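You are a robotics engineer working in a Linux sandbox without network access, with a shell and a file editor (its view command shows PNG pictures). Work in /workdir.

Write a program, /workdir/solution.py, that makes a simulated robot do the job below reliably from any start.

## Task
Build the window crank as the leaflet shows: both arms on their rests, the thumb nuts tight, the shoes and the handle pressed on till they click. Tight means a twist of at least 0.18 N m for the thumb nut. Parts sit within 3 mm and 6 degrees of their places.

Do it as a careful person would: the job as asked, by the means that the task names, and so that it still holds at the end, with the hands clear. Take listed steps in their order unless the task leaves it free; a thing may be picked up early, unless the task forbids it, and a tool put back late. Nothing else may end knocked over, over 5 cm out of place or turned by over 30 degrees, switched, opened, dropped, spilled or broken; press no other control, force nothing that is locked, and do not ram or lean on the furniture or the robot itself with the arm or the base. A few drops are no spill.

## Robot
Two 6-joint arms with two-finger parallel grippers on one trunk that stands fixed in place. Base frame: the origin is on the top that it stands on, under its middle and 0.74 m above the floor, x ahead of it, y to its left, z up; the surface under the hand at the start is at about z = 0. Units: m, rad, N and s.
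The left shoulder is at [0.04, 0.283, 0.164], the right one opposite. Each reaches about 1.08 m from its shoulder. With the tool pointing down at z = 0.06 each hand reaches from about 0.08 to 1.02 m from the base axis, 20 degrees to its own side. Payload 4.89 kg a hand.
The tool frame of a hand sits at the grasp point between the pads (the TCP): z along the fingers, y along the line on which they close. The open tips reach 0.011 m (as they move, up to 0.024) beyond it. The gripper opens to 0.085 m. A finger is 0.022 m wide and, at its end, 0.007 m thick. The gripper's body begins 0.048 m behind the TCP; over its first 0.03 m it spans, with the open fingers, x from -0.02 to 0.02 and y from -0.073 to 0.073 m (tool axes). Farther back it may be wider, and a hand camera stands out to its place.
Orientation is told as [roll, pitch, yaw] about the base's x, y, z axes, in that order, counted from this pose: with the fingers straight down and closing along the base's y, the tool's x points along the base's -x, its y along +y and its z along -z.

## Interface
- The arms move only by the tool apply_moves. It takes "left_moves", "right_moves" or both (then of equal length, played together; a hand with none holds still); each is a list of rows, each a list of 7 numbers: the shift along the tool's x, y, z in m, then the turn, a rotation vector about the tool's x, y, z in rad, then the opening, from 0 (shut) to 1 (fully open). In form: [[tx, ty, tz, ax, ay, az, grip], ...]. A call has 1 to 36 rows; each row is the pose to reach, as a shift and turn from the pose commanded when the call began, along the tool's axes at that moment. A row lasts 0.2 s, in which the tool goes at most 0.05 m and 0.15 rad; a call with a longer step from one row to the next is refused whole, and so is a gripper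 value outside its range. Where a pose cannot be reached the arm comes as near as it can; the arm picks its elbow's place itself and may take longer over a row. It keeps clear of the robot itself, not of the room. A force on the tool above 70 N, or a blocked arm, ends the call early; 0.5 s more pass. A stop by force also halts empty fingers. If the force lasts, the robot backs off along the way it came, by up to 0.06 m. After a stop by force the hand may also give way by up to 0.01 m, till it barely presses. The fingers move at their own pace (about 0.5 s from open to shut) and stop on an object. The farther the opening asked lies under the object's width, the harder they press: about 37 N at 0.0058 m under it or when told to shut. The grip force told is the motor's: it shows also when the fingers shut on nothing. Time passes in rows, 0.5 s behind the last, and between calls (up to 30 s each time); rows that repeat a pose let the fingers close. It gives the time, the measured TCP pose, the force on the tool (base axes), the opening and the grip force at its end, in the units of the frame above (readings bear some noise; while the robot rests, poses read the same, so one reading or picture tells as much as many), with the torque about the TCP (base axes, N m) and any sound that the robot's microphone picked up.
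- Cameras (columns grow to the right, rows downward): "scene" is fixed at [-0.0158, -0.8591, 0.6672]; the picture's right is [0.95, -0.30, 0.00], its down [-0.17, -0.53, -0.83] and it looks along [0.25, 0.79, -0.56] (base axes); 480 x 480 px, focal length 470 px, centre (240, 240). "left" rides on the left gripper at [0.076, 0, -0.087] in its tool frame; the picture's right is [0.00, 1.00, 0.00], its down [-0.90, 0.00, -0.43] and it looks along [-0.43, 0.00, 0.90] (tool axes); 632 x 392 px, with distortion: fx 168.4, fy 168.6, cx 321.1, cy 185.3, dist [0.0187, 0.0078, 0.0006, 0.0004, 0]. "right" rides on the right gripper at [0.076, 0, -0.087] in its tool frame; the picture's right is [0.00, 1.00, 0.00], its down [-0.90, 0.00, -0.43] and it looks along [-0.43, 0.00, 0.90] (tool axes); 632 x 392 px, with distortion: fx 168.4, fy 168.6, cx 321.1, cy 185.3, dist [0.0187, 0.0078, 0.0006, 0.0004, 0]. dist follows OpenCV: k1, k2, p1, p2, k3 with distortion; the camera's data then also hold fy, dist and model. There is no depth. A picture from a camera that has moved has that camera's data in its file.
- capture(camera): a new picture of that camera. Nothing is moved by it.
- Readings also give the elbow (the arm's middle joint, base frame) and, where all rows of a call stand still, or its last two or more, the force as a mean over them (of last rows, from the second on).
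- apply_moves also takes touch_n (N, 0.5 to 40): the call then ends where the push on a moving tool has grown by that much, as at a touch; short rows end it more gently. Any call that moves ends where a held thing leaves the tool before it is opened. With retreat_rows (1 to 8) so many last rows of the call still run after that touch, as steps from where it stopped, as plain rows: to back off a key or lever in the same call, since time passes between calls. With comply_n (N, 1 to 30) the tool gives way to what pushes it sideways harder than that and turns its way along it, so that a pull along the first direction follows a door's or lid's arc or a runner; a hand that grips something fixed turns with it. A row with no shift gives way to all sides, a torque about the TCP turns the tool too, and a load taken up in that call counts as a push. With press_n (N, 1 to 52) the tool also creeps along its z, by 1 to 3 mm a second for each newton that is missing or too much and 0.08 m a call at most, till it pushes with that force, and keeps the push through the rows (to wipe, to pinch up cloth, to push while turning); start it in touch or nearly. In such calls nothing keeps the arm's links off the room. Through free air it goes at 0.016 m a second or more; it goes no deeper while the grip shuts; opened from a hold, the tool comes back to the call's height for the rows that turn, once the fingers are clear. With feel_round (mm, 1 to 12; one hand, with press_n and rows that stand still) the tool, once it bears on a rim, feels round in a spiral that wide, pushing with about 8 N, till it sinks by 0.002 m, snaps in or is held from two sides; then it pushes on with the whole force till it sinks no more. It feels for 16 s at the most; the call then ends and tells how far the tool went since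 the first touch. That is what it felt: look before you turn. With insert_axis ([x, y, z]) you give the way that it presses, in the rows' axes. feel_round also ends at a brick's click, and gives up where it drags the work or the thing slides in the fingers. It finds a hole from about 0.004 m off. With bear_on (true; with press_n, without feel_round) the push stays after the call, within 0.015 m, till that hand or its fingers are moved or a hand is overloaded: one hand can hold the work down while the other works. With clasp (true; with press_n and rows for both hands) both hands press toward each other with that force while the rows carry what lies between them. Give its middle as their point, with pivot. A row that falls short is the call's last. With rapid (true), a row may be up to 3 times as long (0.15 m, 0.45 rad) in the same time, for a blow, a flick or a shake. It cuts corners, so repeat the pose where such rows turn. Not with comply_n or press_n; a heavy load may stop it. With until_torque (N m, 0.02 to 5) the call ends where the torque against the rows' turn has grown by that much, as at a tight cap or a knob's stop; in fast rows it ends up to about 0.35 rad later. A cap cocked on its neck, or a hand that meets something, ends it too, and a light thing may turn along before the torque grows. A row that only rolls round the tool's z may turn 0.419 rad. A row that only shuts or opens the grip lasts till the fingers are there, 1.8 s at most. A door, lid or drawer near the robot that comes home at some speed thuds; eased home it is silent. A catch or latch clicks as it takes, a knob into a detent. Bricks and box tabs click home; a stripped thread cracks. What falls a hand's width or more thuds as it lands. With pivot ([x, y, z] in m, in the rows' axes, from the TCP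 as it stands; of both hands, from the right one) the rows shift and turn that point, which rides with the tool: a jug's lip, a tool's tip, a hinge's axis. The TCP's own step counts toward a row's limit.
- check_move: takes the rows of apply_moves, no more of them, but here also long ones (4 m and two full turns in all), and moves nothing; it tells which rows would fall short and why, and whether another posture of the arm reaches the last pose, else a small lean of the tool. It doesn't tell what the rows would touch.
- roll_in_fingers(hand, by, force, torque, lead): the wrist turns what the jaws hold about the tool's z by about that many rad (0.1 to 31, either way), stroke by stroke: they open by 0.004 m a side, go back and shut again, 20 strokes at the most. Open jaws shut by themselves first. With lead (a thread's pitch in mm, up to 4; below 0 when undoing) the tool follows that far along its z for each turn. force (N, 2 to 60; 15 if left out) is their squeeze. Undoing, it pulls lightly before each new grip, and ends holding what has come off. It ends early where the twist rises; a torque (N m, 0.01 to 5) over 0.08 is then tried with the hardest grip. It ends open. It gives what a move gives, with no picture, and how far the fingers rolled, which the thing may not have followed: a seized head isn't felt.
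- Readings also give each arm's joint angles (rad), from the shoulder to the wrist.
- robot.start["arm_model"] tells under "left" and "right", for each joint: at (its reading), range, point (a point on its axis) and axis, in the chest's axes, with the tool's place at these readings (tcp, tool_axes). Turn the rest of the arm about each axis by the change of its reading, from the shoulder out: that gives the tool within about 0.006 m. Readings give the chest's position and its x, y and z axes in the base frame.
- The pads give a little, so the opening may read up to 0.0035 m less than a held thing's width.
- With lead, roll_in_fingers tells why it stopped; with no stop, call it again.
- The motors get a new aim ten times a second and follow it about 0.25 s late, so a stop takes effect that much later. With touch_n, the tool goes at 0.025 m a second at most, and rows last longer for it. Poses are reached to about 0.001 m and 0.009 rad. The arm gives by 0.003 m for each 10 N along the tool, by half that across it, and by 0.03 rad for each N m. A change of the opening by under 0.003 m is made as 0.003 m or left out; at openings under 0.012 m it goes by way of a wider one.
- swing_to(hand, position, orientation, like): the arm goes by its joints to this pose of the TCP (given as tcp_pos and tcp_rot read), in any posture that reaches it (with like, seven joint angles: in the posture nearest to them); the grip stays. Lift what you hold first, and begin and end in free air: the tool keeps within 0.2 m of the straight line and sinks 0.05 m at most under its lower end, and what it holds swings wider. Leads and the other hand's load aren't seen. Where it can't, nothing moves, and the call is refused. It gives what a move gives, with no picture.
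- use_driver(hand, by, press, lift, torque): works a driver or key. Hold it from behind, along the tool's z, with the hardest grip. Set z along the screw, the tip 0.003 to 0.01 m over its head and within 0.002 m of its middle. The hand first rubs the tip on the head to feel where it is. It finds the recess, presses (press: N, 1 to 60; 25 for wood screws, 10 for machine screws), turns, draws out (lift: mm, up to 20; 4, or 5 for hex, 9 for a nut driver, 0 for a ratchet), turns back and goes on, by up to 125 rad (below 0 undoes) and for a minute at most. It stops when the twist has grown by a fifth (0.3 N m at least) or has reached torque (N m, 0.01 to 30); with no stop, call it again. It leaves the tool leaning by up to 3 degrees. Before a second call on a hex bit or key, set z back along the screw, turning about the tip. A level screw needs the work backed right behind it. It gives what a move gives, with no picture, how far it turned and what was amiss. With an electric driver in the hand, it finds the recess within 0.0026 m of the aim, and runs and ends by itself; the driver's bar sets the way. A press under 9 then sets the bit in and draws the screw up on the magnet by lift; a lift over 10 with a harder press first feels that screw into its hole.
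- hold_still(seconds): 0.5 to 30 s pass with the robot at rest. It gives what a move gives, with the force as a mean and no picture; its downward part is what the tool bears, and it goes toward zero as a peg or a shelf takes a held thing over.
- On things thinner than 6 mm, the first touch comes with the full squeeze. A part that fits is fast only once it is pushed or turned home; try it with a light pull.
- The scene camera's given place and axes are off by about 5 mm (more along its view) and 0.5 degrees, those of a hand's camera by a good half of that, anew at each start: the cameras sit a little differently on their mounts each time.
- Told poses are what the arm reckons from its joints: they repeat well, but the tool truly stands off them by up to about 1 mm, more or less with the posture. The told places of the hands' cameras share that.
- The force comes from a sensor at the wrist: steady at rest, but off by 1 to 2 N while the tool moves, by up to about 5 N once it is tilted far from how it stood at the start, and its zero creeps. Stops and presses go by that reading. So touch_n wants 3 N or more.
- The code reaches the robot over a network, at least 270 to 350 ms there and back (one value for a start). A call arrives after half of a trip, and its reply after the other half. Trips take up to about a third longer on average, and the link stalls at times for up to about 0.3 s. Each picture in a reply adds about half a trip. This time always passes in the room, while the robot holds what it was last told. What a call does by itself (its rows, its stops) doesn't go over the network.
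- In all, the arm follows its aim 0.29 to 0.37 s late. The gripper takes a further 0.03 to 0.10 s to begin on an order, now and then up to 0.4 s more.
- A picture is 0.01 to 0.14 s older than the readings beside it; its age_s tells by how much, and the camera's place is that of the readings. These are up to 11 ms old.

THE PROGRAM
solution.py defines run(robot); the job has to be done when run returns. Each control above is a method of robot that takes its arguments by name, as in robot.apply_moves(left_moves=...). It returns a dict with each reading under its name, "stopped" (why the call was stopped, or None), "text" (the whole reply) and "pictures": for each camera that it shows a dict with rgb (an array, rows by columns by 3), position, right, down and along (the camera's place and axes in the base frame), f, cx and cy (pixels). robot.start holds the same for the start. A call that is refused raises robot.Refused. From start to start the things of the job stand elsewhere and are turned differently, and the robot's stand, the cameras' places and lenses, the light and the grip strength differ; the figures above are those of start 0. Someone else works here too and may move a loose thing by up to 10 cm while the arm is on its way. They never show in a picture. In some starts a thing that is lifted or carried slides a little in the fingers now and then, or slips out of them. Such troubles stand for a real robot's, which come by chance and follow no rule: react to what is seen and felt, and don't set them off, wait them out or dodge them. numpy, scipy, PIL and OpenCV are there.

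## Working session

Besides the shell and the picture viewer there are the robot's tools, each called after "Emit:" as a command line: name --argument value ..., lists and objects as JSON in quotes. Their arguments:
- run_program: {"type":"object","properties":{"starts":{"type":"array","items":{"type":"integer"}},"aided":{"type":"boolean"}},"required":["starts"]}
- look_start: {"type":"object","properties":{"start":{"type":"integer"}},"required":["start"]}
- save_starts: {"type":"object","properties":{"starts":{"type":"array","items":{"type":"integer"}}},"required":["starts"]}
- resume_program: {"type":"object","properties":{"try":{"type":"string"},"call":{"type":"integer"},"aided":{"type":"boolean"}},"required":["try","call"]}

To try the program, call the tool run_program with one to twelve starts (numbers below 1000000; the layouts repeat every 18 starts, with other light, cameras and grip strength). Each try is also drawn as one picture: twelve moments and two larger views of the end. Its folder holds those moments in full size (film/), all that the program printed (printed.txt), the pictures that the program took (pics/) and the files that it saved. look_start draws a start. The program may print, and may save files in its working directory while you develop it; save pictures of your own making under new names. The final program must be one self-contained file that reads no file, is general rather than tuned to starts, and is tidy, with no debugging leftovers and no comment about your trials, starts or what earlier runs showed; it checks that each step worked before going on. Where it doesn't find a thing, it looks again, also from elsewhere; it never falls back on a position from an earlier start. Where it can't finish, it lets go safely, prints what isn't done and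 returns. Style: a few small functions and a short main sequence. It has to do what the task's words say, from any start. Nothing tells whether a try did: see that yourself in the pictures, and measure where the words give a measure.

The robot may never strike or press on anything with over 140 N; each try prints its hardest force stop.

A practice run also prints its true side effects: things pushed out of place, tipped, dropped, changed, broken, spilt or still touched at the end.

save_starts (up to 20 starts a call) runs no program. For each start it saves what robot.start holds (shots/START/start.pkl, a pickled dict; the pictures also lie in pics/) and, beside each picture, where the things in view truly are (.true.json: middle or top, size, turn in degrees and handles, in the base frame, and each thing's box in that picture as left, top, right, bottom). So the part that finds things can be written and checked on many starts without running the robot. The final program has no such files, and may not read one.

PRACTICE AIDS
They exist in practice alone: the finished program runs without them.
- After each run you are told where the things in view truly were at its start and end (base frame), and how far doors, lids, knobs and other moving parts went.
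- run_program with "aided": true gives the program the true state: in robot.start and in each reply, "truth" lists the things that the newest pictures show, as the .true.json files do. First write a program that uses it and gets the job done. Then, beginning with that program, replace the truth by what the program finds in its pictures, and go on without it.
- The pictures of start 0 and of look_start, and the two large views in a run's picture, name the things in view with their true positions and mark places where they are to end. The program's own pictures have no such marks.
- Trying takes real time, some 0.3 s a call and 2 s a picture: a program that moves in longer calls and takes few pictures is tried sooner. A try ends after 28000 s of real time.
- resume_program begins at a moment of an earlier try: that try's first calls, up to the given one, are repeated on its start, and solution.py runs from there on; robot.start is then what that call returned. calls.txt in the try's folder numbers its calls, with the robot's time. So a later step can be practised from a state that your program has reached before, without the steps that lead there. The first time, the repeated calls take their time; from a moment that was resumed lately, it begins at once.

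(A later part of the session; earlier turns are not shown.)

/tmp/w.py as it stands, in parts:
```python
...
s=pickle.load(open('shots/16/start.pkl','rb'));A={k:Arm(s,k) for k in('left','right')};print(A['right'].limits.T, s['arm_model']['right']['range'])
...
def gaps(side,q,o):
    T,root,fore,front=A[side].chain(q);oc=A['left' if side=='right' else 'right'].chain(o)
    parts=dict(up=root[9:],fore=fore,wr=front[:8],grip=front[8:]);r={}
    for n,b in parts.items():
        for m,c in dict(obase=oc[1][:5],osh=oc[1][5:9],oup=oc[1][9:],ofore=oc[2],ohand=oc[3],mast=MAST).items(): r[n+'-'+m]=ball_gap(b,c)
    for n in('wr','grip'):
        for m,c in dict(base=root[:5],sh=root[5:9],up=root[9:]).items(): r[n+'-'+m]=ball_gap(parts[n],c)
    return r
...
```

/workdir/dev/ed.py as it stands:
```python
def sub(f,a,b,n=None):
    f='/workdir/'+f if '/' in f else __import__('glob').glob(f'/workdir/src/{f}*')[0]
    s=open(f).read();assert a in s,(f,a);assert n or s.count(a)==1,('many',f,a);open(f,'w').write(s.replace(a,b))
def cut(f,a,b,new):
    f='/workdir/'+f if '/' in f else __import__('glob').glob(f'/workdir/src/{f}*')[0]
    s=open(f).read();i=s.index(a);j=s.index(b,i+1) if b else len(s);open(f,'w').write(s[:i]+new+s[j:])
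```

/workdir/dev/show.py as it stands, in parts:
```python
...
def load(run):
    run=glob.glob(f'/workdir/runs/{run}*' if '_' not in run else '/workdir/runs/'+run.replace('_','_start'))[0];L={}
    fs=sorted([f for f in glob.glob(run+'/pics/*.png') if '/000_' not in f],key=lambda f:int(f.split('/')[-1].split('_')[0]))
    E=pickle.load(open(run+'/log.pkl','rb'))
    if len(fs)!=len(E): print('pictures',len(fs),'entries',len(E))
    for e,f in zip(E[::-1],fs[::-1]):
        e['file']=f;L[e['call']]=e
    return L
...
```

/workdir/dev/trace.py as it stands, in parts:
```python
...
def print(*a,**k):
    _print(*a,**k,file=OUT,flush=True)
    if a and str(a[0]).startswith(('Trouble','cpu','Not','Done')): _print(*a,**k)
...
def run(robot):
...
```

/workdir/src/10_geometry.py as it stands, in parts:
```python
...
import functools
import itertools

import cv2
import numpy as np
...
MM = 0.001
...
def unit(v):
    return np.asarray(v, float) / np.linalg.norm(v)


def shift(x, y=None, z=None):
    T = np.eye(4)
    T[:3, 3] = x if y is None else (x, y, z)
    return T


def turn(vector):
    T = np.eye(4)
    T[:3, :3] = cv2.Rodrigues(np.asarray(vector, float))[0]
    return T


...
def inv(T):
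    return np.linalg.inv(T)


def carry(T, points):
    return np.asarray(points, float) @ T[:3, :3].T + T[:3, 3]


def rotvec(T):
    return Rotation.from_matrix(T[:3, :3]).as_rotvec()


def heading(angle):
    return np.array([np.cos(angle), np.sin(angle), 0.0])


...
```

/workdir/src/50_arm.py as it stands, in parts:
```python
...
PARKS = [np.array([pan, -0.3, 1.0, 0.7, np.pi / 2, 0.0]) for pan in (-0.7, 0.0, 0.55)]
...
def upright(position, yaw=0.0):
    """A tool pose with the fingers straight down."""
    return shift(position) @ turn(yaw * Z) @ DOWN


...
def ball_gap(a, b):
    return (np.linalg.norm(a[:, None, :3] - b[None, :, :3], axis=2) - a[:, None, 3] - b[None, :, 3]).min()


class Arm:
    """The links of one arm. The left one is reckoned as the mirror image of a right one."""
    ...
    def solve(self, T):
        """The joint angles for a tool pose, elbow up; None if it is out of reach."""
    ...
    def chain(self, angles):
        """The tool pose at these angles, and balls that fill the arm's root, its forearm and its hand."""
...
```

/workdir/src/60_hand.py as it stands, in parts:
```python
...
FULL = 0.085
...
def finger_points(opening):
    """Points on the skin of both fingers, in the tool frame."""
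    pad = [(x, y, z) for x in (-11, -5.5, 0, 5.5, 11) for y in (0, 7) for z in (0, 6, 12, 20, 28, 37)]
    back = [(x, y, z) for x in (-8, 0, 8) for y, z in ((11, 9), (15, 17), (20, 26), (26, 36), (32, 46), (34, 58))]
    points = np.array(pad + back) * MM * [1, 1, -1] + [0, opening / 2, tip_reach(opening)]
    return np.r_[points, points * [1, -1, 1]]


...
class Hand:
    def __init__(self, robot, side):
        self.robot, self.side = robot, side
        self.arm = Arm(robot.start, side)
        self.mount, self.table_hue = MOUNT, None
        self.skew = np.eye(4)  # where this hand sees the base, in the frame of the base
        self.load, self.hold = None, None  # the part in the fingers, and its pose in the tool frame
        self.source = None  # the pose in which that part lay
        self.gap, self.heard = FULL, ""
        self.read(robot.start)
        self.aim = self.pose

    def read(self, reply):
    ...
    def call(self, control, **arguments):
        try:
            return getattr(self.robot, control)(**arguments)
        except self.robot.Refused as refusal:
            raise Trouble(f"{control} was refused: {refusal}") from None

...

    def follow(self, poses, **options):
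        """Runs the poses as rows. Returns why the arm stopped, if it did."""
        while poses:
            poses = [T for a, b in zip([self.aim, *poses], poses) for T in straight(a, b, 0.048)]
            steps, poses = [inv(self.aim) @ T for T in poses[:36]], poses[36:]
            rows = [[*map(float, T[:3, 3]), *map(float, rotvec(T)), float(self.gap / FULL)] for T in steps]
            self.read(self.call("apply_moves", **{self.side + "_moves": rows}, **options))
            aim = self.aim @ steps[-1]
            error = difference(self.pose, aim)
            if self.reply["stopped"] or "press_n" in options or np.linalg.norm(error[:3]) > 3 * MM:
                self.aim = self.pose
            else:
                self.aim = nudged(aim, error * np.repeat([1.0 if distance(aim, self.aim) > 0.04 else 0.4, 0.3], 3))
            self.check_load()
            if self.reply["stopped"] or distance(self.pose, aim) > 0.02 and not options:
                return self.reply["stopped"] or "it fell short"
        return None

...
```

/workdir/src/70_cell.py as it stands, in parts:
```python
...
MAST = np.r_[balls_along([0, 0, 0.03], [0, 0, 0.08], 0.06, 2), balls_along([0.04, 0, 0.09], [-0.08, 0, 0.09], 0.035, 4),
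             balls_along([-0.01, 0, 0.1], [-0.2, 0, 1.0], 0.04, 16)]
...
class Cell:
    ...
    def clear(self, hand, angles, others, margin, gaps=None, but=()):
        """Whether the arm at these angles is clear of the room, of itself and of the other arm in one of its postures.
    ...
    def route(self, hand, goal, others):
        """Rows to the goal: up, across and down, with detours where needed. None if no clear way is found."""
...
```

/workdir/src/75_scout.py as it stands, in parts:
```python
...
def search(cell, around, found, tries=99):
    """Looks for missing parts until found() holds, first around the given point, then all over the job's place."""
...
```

```bash
cd /workdir; cat >> /tmp/w.py <<'E'
for q in ([1.17,.86,1.01,1.72,1.25,-2.],[1.17,.88,1.04,1.78,1.25,-2.]):
    g=gaps('right',np.array(q),np.array([.55,-.3,1,.7,1.57,0]));print([f'{k} {g[k]*1e3:.0f}' for k in sorted(g,key=g.get)[:6]])
    c=A['right'].chain(np.array(q));print(c[1][9:,:3],c[2][:4,:3])
print(s['arm_model']['right']['point'])
E
./py /tmp/w.py runs/027_start70/probe.pkl | tail -32 | cut -c1-400
```

```text
left joint 3  [ 0.88  0.72  0.74  1.76  1.66 -2.22] [ 0.91  0.76  0.73  1.81  1.67 -2.31]
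Counter({'joint 6 at its end (1 is at the shoulder)': 22, 'the arm would meet the other arm': 1, "the arm would meet the robot's body": 1, 'joint 3 at its end (1 is at the shoulder)': 1}) 285
{'up-mast': 31, 'fore-mast': 25, 'wr-obase': 54, 'wr-osh': 41, 'wr-oup': 30, 'wr-ohand': 69, 'wr-mast': 26, 'grip-obase': 31, 'grip-osh': 29, 'grip-oup': 30, 'grip-ofore': 79, 'grip-ohand': 55, 'grip-mast': 25, 'wr-base': 28, 'wr-sh': 38, 'wr-up': 29, 'grip-base': 41, 'grip-sh': 33, 'grip-up': 39}
['grip-obase 33', 'grip-osh 38', 'fore-mast 40', 'up-mast 60', 'grip-oup 117', 'wr-obase 125']
[[-0.07 -0.37  0.16]
 [-0.05 -0.33  0.19]
 [-0.04 -0.3   0.23]
 [-0.03 -0.27  0.26]
 [-0.01 -0.23  0.29]
 [ 0.   -0.2   0.32]
 [ 0.02 -0.17  0.35]
 [ 0.03 -0.14  0.38]
 [ 0.04 -0.1   0.41]
 [ 0.06 -0.07  0.44]] [[ 0.05 -0.06  0.44]
 [ 0.09 -0.08  0.44]
 [ 0.14 -0.1   0.44]
 [ 0.19 -0.12  0.44]]
['grip-obase 34', 'fore-mast 37', 'grip-osh 43', 'up-mast 58', 'wr-obase 112', 'grip-oup 120']
[[-0.07 -0.37  0.16]
 [-0.05 -0.33  0.19]
 [-0.04 -0.3   0.22]
 [-0.02 -0.27  0.25]
 [-0.01 -0.23  0.28]
 [ 0.   -0.2   0.31]
 [ 0.02 -0.16  0.34]
 [ 0.03 -0.13  0.37]
 [ 0.05 -0.1   0.4 ]
 [ 0.06 -0.06  0.43]] [[ 0.05 -0.06  0.43]
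 [ 0.09 -0.08  0.43]
 [ 0.14 -0.1   0.43]
 [ 0.19 -0.12  0.43]]
[[0.06, -0.42, 0.0], [0.0588, -0.282, 0.0], [0.0588, -0.282, 0.0], [0.0292, -0.4133, 0.4239], [0.4142, -0.4099, 0.3502], [0.4131, -0.2829, 0.3502], [0.5132, -0.282, 0.2503]]
```

View /workdir/runs/026_start70/film.png

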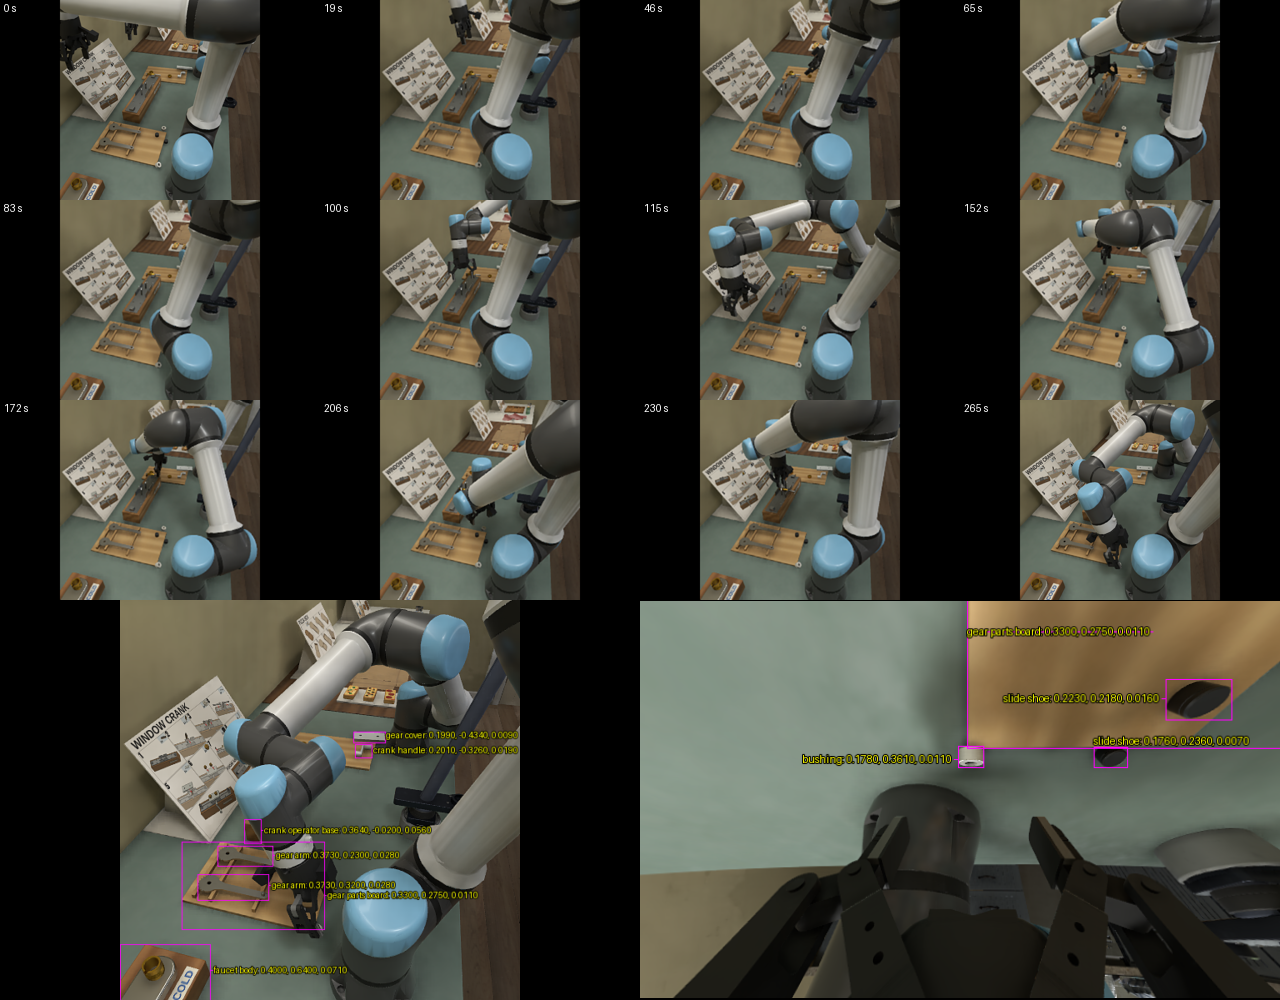

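```bash
cd /workdir; python3 - <<'E'
exec(open('dev/ed.py').read())
sub('60','''    def follow(self, poses''','''    def rows(self, poses):
        """The poses as rows from the present aim, with turns that go on smoothly past half a round."""
        rows, last = [], np.zeros(3)
        for T in inv(self.aim) @ np.array(poses):
            ways = rotvec(T) - np.outer((0, 1, -1), unit(rotvec(T) + 1e-12) * 2 * np.pi)
            last = min(ways, key=lambda way: np.linalg.norm(way - last))
            rows.append([*map(float, T[:3, 3]), *map(float, last), self.gap / FULL])
        return {self.side + "_moves": rows}

    def dares(self, poses):
        """Whether the robot's own guard lets the arm go through the poses. Notes the posture at which it does not."""
        poses = [poses[k] for k in np.linspace(len(poses) - 1, 0, min(len(poses), 36)).round().astype(int)[::-1]]
        short = re.search(r"fall short: row (\\d+)", self.call("check_move", **self.rows(poses))["text"])
        if short:
            self.barred.append(self.arm.solve(poses[int(short[1]) - 1]))
        return not short

    def follow(self, poses''')
cut('60','''            steps, poses = [inv''','''            error = diff''','''            run, poses = poses[:36], poses[36:]
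            self.read(self.call("apply_moves", **self.rows(run), **options))
            aim = run[-1]
''')
sub('60','''        self.gap, self.heard = FULL, ""
''','''        self.gap, self.heard = FULL, ""
        self.barred = []  # postures that the robot's own guard has turned down
''')
sub('10','import itertools\n','import itertools\nimport re\n')
E
cat > /tmp/ex.py <<'E'
def experiment(cell):
    rng=np.random.default_rng(1);out=[];raw=cell.hands[0].robot.r
    for hand in cell.hands[::-1]:
      other=cell.other(hand);sg=1 if hand.side=='right' else -1
      for park in PARKS[::2]:
        cell.park(hand,[PARKS[1]]);cell.park(other,[park]);n=0;t0=time.time()
        while n<(110 if sg>0 else 40) and time.time()-t0<200:
            gap=rng.choice([FULL,.03])
            aim=[np.array([.06,sg*.282,0]),np.array([.06,-sg*.282,0]),np.array([0,0,0.])][rng.choice(3,p=[.5,.35,.15])]
            a=rng.uniform(-1.3,1.3);p=aim+heading(a)*rng.uniform(.14,.24)+Z*rng.uniform(.03,.16)
            T=upright(p,rng.uniform(0,6.3))@turn(rng.uniform(-.7,.7)*Y)
            q=hand.arm.solve(T)
            if not cell.clear(hand,q,[other.angles],MM): continue
            more=[shift(-heading(a)*.005*k)@T for k in range(1,21)]
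            more=list(itertools.takewhile(lambda T:hand.arm.solve(T) is not None and abs(hand.arm.solve(T)[5]-q[5])<1,more))
            rows=len(more)>8 and cell.route(hand,T,[other.angles])
            if not rows: continue
            rows=[rows[i] for i in sorted(set(np.linspace(0,len(rows)-1,16).round().astype(int)))]+more
            hand.gap=float(gap)
            try: d=raw.check_move(**hand.rows(rows))
            except raw.Refused as e: print('refused',e);continue
            finally: hand.gap=FULL
            n+=1;out.append((hand.side,other.angles,[hand.arm.solve(R) for R in rows],d['text'],gap))
    pickle.dump(out,open('probe.pkl','wb'))
E
./mk /workdir/runs/025_start70/ck3.pkl 3 /tmp/ex.py
```

```text
            n+=1;out.append((hand.side,other.angles,[hand.arm.solve(R) for R in rows],d['text'],gap)
    pickle.dump(out,open('probe.pkl','wb'))
```

Emit:
resume_program --try "025_start70" --call 96

```text
start 70: the program ran to its end; ended at 378 s after 308 calls; force stops 0; side effects: none; picture: runs/028_start70/film.png
truly, at the start (base frame, m): crank operator base middle [0.364, -0.02, 0.056], turned -93.0 degrees; bushing middle [0.204, 0.164, 0.006], turned -114.0 degrees; gear arm middle [0.373, 0.32, 0.028], turned 180.0 degrees; bushing middle [0.178, 0.361, 0.011], turned 88.0 degrees; gear arm middle [0.373, 0.23, 0.028], turned 180.0 degrees; worm shaft middle [0.386, -0.274, 0.025], turned -87.0 degrees; gear cover middle [0.199, -0.438, 0.013], turned 8.0 degrees; slide shoe middle [0.223, 0.218, 0.016], turned -150.0 degrees; thumb nut middle [0.41, -0.308, 0.018], turned -79.0 degrees; slide shoe middle [0.176, 0.236, 0.007], turned 146.0 degrees; thumb nut middle [0.276, -0.293, 0.018], turned -122.0 degrees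; crank handle middle [0.203, -0.335, 0.019], turned -17.0 degrees; leaflet middle [0.594, -0.015, 0.133], turned -90.0 degrees; worm parts board middle [0.314, -0.329, 0.013], turned -87.0 degrees; gear parts board middle [0.33, 0.275, 0.011], turned -90.0 degrees
truly, at the end (base frame, m): crank operator base middle [0.364, -0.02, 0.056], turned -93.0 degrees; bushing middle [0.365, 0.012, 0.072], turned -39.0 degrees; gear arm middle [0.373, 0.32, 0.028], turned 180.0 degrees; bushing middle [0.178, 0.361, 0.011], turned 88.0 degrees; gear arm middle [0.373, 0.23, 0.028], turned 180.0 degrees; worm shaft middle [0.349, -0.018, 0.08], turned -93.0 degrees; gear cover middle [0.199, -0.434, 0.009], turned 9.0 degrees; slide shoe middle [0.223, 0.218, 0.016], turned -150.0 degrees; thumb nut middle [0.409, -0.307, 0.018], turned -81.0 degrees; slide shoe middle [0.176, 0.236, 0.007], turned 146.0 degrees; thumb nut middle [0.276, -0.287, 0.018], turned -125.0 degrees; crank handle middle [0.201, -0.326, 0.019], turned -20.0 degrees
cpu 18 calls 104
```

```bash
cd /workdir; cat > /tmp/w.py <<'E'
exec(open('/workdir/dev/core.py').read())
s=pickle.load(open('shots/16/start.pkl','rb'));A={k:Arm(s,k) for k in('left','right')}
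out=pickle.load(open(sys.argv[1],'rb'))
def gaps(side,q,o,gap=FULL):
    T,root,fore,front=A[side].chain(q);oc=A['left' if side=='right' else 'right'].chain(o)
    parts=dict(up=root[9:],fore=fore,wr=front[:8],grip=front[8:-2],cam=front[-2:],fing=np.pad(carry(T,finger_points(gap)),((0,0),(0,1))));r={}
    for n,b in parts.items():
        for m,c in dict(obase=oc[1][:5],osh=oc[1][5:9],oup=oc[1][9:],ofore=oc[2],ohand=oc[3],mast=MAST).items(): r[n+'-'+m]=ball_gap(b,c)
    for n in('wr','grip','cam','fing'):
        for m,c in dict(base=root[:5],sh=root[5:9],up=root[9:]).items(): r[n+'-'+m]=ball_gap(parts[n],c)
    return r
why=collections.defaultdict(list)
for side,o,qs,text,gap in out:
    m=re.search(r'\(row (\d+): ([^;]*)',text)
    if m:
        q=qs[int(m[1])-1];g=gaps(side,q,o);k=min(g,key=g.get);why[m[2][-14:],k].append(round(g[k]*1e3)*(1 if gap>.05 else 1.))
for k in sorted(why): print(k,sorted(why[k]))
E
./py /tmp/w.py runs/028_start70/probe.pkl | cut -c1-300; head -5 runs/028_start70/trace.txt | cut -c1-200
```

```text
(' the other arm', 'cam-obase') [-10]
(' the other arm', 'cam-osh') [-12.0, -3, -3.0, -1.0, 2.0, 5, 7.0, 7.0, 7, 8, 11.0, 13.0, 15.0]
(' the other arm', 'cam-oup') [6.0, 14.0, 18]
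(' the other arm', 'fing-obase') [4.0, 12.0, 14, 14.0, 18]
(' the other arm', 'fing-osh') [-3.0, 2, 4.0, 5, 8.0, 8.0, 9.0, 10, 11, 12, 12, 14.0, 14, 15.0, 16.0, 16, 22]
(' the other arm', 'fore-mast') [24, 26]
(' the other arm', 'grip-obase') [16.0]
(' the other arm', 'grip-osh') [0, 2, 5.0, 7.0, 12, 15, 16.0, 16, 16, 17.0, 17, 18, 19, 20, 24]
(' the other arm', 'grip-oup') [-8.0, -5, 3.0, 7, 14, 16.0, 29, 37.0, 38]
(' the other arm', 'wr-mast') [-7, 0, 18.0, 28.0]
(' the other arm', 'wr-obase') [12.0]
(' the other arm', 'wr-oup') [6, 8.0, 26]
("e robot's body", 'cam-base') [31.0]
("e robot's body", 'cam-mast') [-38]
("e robot's body", 'cam-sh') [-2, 0.0, 0, 3, 3.0, 3.0, 16.0]
("e robot's body", 'fing-mast') [-33, -32, -31, -29, -28, -19, -14.0, -13, -10]
("e robot's body", 'fing-obase') [25, 27.0]
("e robot's body", 'fing-sh') [0, 5.0, 12.0, 13, 15, 16.0, 16, 17.0, 18.0, 20.0, 20.0, 20.0, 21.0, 22, 22, 23.0, 23, 24, 27.0]
("e robot's body", 'grip-mast') [-23.0, -4.0]
("e robot's body", 'grip-sh') [2, 15, 15.0, 16, 18.0, 25, 27.0, 29.0, 29, 30.0]
("e robot's body", 'wr-base') [25, 27.0, 27, 28, 28.0, 28, 29, 30.0, 35]
("e robot's body", 'wr-mast') [-23.0]
("e robot's body", 'wr-up') [14, 16, 17.0, 23.0, 24.0, 24, 26]
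== step 3 at call 96
cpu 18 calls 104
```

```bash
cd /workdir; ls; wc -l src/*.py; cat mk; cat src/10_geometry.py src/20_shape.py src/30_parts.py
```

```text
__pycache__
dev
mk
old
pics
py
runs
shots
solution.py
src
start0
tab.py
   81 src/10_geometry.py
  114 src/20_shape.py
  103 src/30_parts.py
  175 src/40_view.py
  103 src/45_find.py
   89 src/50_arm.py
  163 src/60_hand.py
  196 src/70_cell.py
  193 src/75_scout.py
  207 src/80_handling.py
  257 src/90_job.py
 1681 total
#!/bin/bash
# mk [resume-checkpoint] [stop] [experiment-file]
cd /workdir; cat src/*.py dev/trace.py > solution.py; echo "RESUME=${1:+'$1'}${1:-None}" | sed "s/'\(.*\)'.*/'\1'/" >> solution.py; echo "STOP=${2:-99}" >> solution.py; [ -n "$3" ] && cat $3 >> solution.py; python3 -m py_compile solution.py; tail -n 2 solution.py | cut -c1-100
import collections
import contextlib
import functools
import itertools
import re

import cv2
import numpy as np
from scipy.spatial.transform import Rotation

MM = 0.001
DEG = np.pi / 180
X, Y, Z = np.eye(3)


# ---------------------------------------------------------------- frames (4 x 4 matrices)

def unit(v):
    return np.asarray(v, float) / np.linalg.norm(v)


def shift(x, y=None, z=None):
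    T = np.eye(4)
    T[:3, 3] = x if y is None else (x, y, z)
    return T


def turn(vector):
    T = np.eye(4)
    T[:3, :3] = cv2.Rodrigues(np.asarray(vector, float))[0]
    return T


def frame(origin, z, x):
    """The frame with this z axis whose x axis comes nearest to the given one."""
    z = unit(z)
    y = unit(np.cross(z, x))
    T = shift(origin)
    T[:3, :3] = np.array([np.cross(y, z), y, z]).T
    return T


def inv(T):
    return np.linalg.inv(T)


def carry(T, points):
    return np.asarray(points, float) @ T[:3, :3].T + T[:3, 3]


def rotvec(T):
    return Rotation.from_matrix(T[:3, :3]).as_rotvec()


def heading(angle):
    return np.array([np.cos(angle), np.sin(angle), 0.0])


def angle_between(a, b):
    return np.arccos(np.clip(unit(a) @ unit(b), -1, 1))


def square_to(v):
    return unit(np.cross(v, np.eye(3)[np.argmin(np.abs(v))]))


def distance(A, B):
    return np.linalg.norm(A[:3, 3] - B[:3, 3])


def nudged(T, step):
    """T shifted by step[:3] and turned about its origin by step[3:], both in the outer frame."""
    out = turn(step[3:]) @ T
    out[:3, 3] = T[:3, 3] + step[:3]
    return out


def difference(T, start):
    return np.r_[T[:3, 3] - start[:3, 3], rotvec(T @ inv(start))]


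# ---------------------------------------------------------------- shapes

Solid = collections.namedtuple("Solid", "place half round material")


class Shape:
    """A thing as boxes and rods, with points along the edges that a picture shows. Given in mm."""

    def __init__(self, material=None, spacing=1.5):
        self.material, self.spacing = material, spacing
        self.solids, self.rods = [], []
        self.points, self.tangents = np.zeros((2, 0, 3))

    def made_of(self, material):
        self.material = material
        return self

    def _along(self, length):
        n = max(2, round(length / self.spacing))
        return (np.arange(n)[:, None] + 0.5) / n

    def _add(self, points, tangents):
        self.points = np.r_[self.points, points * MM]
        self.tangents = np.r_[self.tangents, np.broadcast_to(tangents, points.shape)]
        return self

    def line(self, *corners):
        corners = np.array(corners, float)
        for a, b in zip(corners, corners[1:]):
            self._add(a + self._along(np.linalg.norm(b - a)) * (b - a), unit(b - a))
        return self

    def outline(self, x, y, z):
        return self.line((x, y, z), (x, -y, z), (-x, -y, z), (-x, y, z), (x, y, z))

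    def ring(self, centre, axis, radius, start=0, sweep=360):
        u = square_to(axis) if sweep == 360 else X
        v = np.cross(axis, u)
        a = (start + sweep * self._along(sweep * DEG * radius)) * DEG
        return self._add(centre + radius * (np.cos(a) * u + np.sin(a) * v), np.cos(a) * v - np.sin(a) * u)

    def box(self, xs, ys, zs, edges=False, place=np.eye(4)):
        low, high = np.sort(np.array([xs, ys, zs], float)).T
        self.solids.append(Solid(place @ shift((low + high) / 2 * MM), (high - low) / 2 * MM, False, self.material))
        for a, b in itertools.combinations(itertools.product(xs, ys, zs), 2):
            if edges and np.count_nonzero(np.subtract(a, b)) == 1:
                self.line(a, b)
        return self

    def rod(self, a, b, radius, rims=(True, True), sides=True):
        a, b = np.array(a, float), np.array(b, float)
        axis, length = unit(b - a), np.linalg.norm(b - a)
        self.solids.append(Solid(frame((a + b) / 2 * MM, axis, square_to(axis)),
                                 np.array([radius, radius, length / 2]) * MM, True, self.material))
        if sides:
            self.rods.append(((a + self._along(length) * (b - a)) * MM, axis, radius * MM))
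        for end in itertools.compress((a, b), rims):
            self.ring(end, axis, radius)
        return self

    def stacked(self):
        places, halves, rounds, _ = map(np.array, zip(*self.solids))
        return inv(places), halves[:, None], rounds[:, None]

    def skin(self):
        """Points on the corners and rims of all solids."""
        corners = np.array(list(itertools.product((-1, 0, 1), (-1, 0, 1), (-1, 1))))
        rims = corners / np.maximum(np.linalg.norm(corners[:, :2], axis=1, keepdims=True) * [1, 1, 0], 1)
        return np.concatenate([carry(s.place, (rims if s.round else corners) * s.half) for s in self.solids])

    def size(self):
        return np.linalg.norm(self.skin, axis=1).max()

    def local(self, T, points):
        """The points in the frame of each solid."""
        back = self.stacked[0] @ inv(T)
        return points @ back[:, :3, :3].transpose(0, 2, 1) + back[:, None, :3, 3]

    def edges(self, T, eye):
        """Points and tangents of all edges at pose T, with the rods' outlines as seen from eye."""
        eye = carry(inv(T), eye)
        points, tangents = [self.points], [self.tangents]
        for spine, axis, radius in self.rods:
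            out = eye - spine[0] - (eye - spine[0]) @ axis * axis
            c = min(radius / np.linalg.norm(out), 1.0)
            sideways = np.sqrt(1 - c * c) * np.cross(axis, unit(out))
            points += [spine + radius * (c * unit(out) + side * sideways) for side in (-1, 1)]
            tangents += [np.broadcast_to(axis, spine.shape)] * 2
        return carry(T, np.concatenate(points)), np.concatenate(tangents) @ T[:3, :3].T

    def hides(self, T, points, eye, margin=-0.15 * MM):
        """For each solid at pose T, which of the points it hides from eye."""
        _, halves, rounds = self.stacked
        halves = halves + margin
        start = self.local(T, points)
        way = self.local(T, eye[None]) - start + 1e-12
        a, b = (-halves - start) / way, (halves - start) / way
        enter, leave = np.maximum(np.minimum(a, b).max(2), 0), np.minimum(np.maximum(a, b).min(2), 1)
        start, way = start[..., :2], way[..., :2]
        nearest = np.clip(-(start * way).sum(2) / (way * way).sum(2), enter, leave)
        off_axis = np.linalg.norm(start + nearest[..., None] * way, axis=2)
        return (enter < leave) & (~rounds | (off_axis < halves[..., 0]))

    def clearance(self, T, points):
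        """The distance of each point from the shape at pose T."""
        _, halves, rounds = self.stacked
        x, y, z = np.abs(self.local(T, points)).transpose(2, 0, 1)
        offsets = np.stack([np.where(rounds, np.hypot(x, y), x), np.where(rounds, 0, y), z], -1)
        return np.linalg.norm(np.maximum(offsets - halves, 0), axis=2).min(0)


# ---------------------------------------------------------------- the things of the job

def base_shape():
    """x runs along the base, and the crank side is at -y."""
    s = Shape("wood", 3).box((-180, 180), (-45, 45), (0, 62))
    s.made_of("grey").box((-172.4, 172.4), (-30.6, 30.6), (62, 65)).outline(172.4, 30.6, 65)
    for k, j in itertools.product((-1, 1), repeat=2):
        s.box((k * 5.75, k * 49.9), (j * 25.9, j * 30.1), (65, 90.1), edges=True).ring((k * 100, j * 20, 67.7), Z, 3)
    for k in (-1, 1):
        s.box((-5.75, 5.75), (k * 25.9, k * 30.1), (65, 75), edges=True)
        s.rod((k * 31.5, 0, 65), (k * 31.5, 0, 111.7), 3.85, (True, False)).ring((k * 31.5, 0, 112.7), Z, 2.9)
        s.box((k * 146.5, k * 167.4), (-10.3, 11), (65, 77.3), edges=True)
        s.box((k * 146.5, k * 167.4), (-12.6, -10.3), (65, 83.2), edges=True)
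    return s


def arm_shape():
    s = Shape("grey", 2).rod((0, 0, 0), (0, 0, 4), 22, (False, False), False).ring((0, 0, 4), Z, 4.1)
    s.ring((0, 0, 4), Z, 22.2, 35, 45).ring((0, 0, 4), Z, 22.2, -80, 45).ring((126.9, 0, 4), Z, 8.2, -90, 180)
    for k in (-1, 1):
        s.line((20, k * 11.8, 4), (35.3, k * 8.2, 4), (126.9, k * 8.2, 4))
    s.box((20, 133), (-8, 8), (0, 4))
    return s.rod((126.5, 0, 4), (126.5, 0, 14), 3.5, (False, False), False)


def worm_shape():
    s = Shape("brass").rod((0, -24.7, 0), (0, 24.7, 0), 7.8).made_of("grey")
    return s.rod((0, 24.7, 0), (0, 35.6, 0), 5, (False, True)).rod((0, -24.7, 0), (0, -66, 0), 4.6, (False, True))


def handle_shape():
    """The socket's mouth is at the origin and faces +y; the arm runs along x."""
    s = Shape("grey").rod((0, 0, 0), (0, -22, 0), 9.35).ring((0, 0, 0), Y, 5.5)
    s.box((9.35, 57.5), (-21.3, -15.2), (-4.6, 4.6), edges=True)
    return s.rod((53, -25, 0), (53, -43, 0), 9.45, (False, False)).rod((53, -43, 0), (53, -46.2, 0), 6.8, (False, True), False)


def cover_shape():
    s = Shape("grey", 2).box((-56.1, 56.1), (-29.1, 29.1), (10, 18), edges=True)
    for k in (-1, 1):
        s.rod((k * 31.5, 0, 0), (k * 31.5, 0, 10), 9, (False, False), False).ring((k * 31.5, 0, 18), Z, 4.5)
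    return s


def board_shape(*blocks):
    s = Shape("wood", 4).box((-90, 90), (-145, 145), (0, 9)).outline(90, 145, 9)
    for xs, y, top in blocks:
        s.box(xs, (y - 4, y + 4), (9, top))
    return s


def leaflet_shape():
    """Its foot lies along x, and it leans back towards +y."""
    s = Shape("grey", 6).box((-210, 210), (0, 172), (0, 297), place=turn(-27 * DEG * X))
    return s.line((-210, 67, 132), (-210, 0, 0), (210, 0, 0), (210, 67, 132))


def bored(shape, radius, *heights):
    for z in heights:
        shape.ring((0, 0, z), Z, radius)
    return shape


SHAPES = {
    "base": base_shape(),
    "leaflet": leaflet_shape(),
    "foot": Shape().rod((0, 0, 0), (0, 0, 30), 76),
    "board": board_shape(),
    "gear board": board_shape(*[((-79, 79), y, 21) for y in (-15, 83, 121)]),
    "worm board": board_shape(*[((-62, -38), y, 26) for y in (61, 119)]),
    "worm": worm_shape(),
    "arm": arm_shape(),
    "cover": cover_shape(),
    "handle": handle_shape(),
    "bushing": bored(Shape("white", 1).rod((0, 0, -6), (0, 0, 6), 10.75), 4.55, -6, 6),
    "shoe": bored(Shape("black", 1).rod((0, 0, -7), (0, 0, 5.5), 8.8, (True, False)).rod((0, 0, 5.5), (0, 0, 6.5), 8.1, (False, True), False),
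                  4.6, -7),
    "nut": bored(Shape("brass", 1).rod((0, 0, -5.2), (0, 0, 5.2), 12.8).rod((0, 0, -11.4), (0, 0, -5.2), 6.6, (True, False)),
                 4.15, -11.4, 5.5),
}
STOCK = {"cover": 1, "arm": 2, "worm": 1, "handle": 1, "nut": 2, "bushing": 2, "shoe": 2}
ROUND = ("bushing", "shoe", "nut")


class Thing:
    """Something on the bench. A part that has been built in has a seat: its pose in the base's frame."""

    def __init__(self, kind, pose):
        self.kind, self.pose, self.seat = kind, pose, None
        self.shape = SHAPES[kind]
        self.width = 0.0  # between the pads, while it is held

    @property
    def middle(self):
        return carry(self.pose, middle_of(self.kind))


@functools.cache
def middle_of(kind):
    skin = SHAPES[kind].skin
    return np.zeros(3) if kind in ROUND else (skin.min(0) + skin.max(0)) / 2
```

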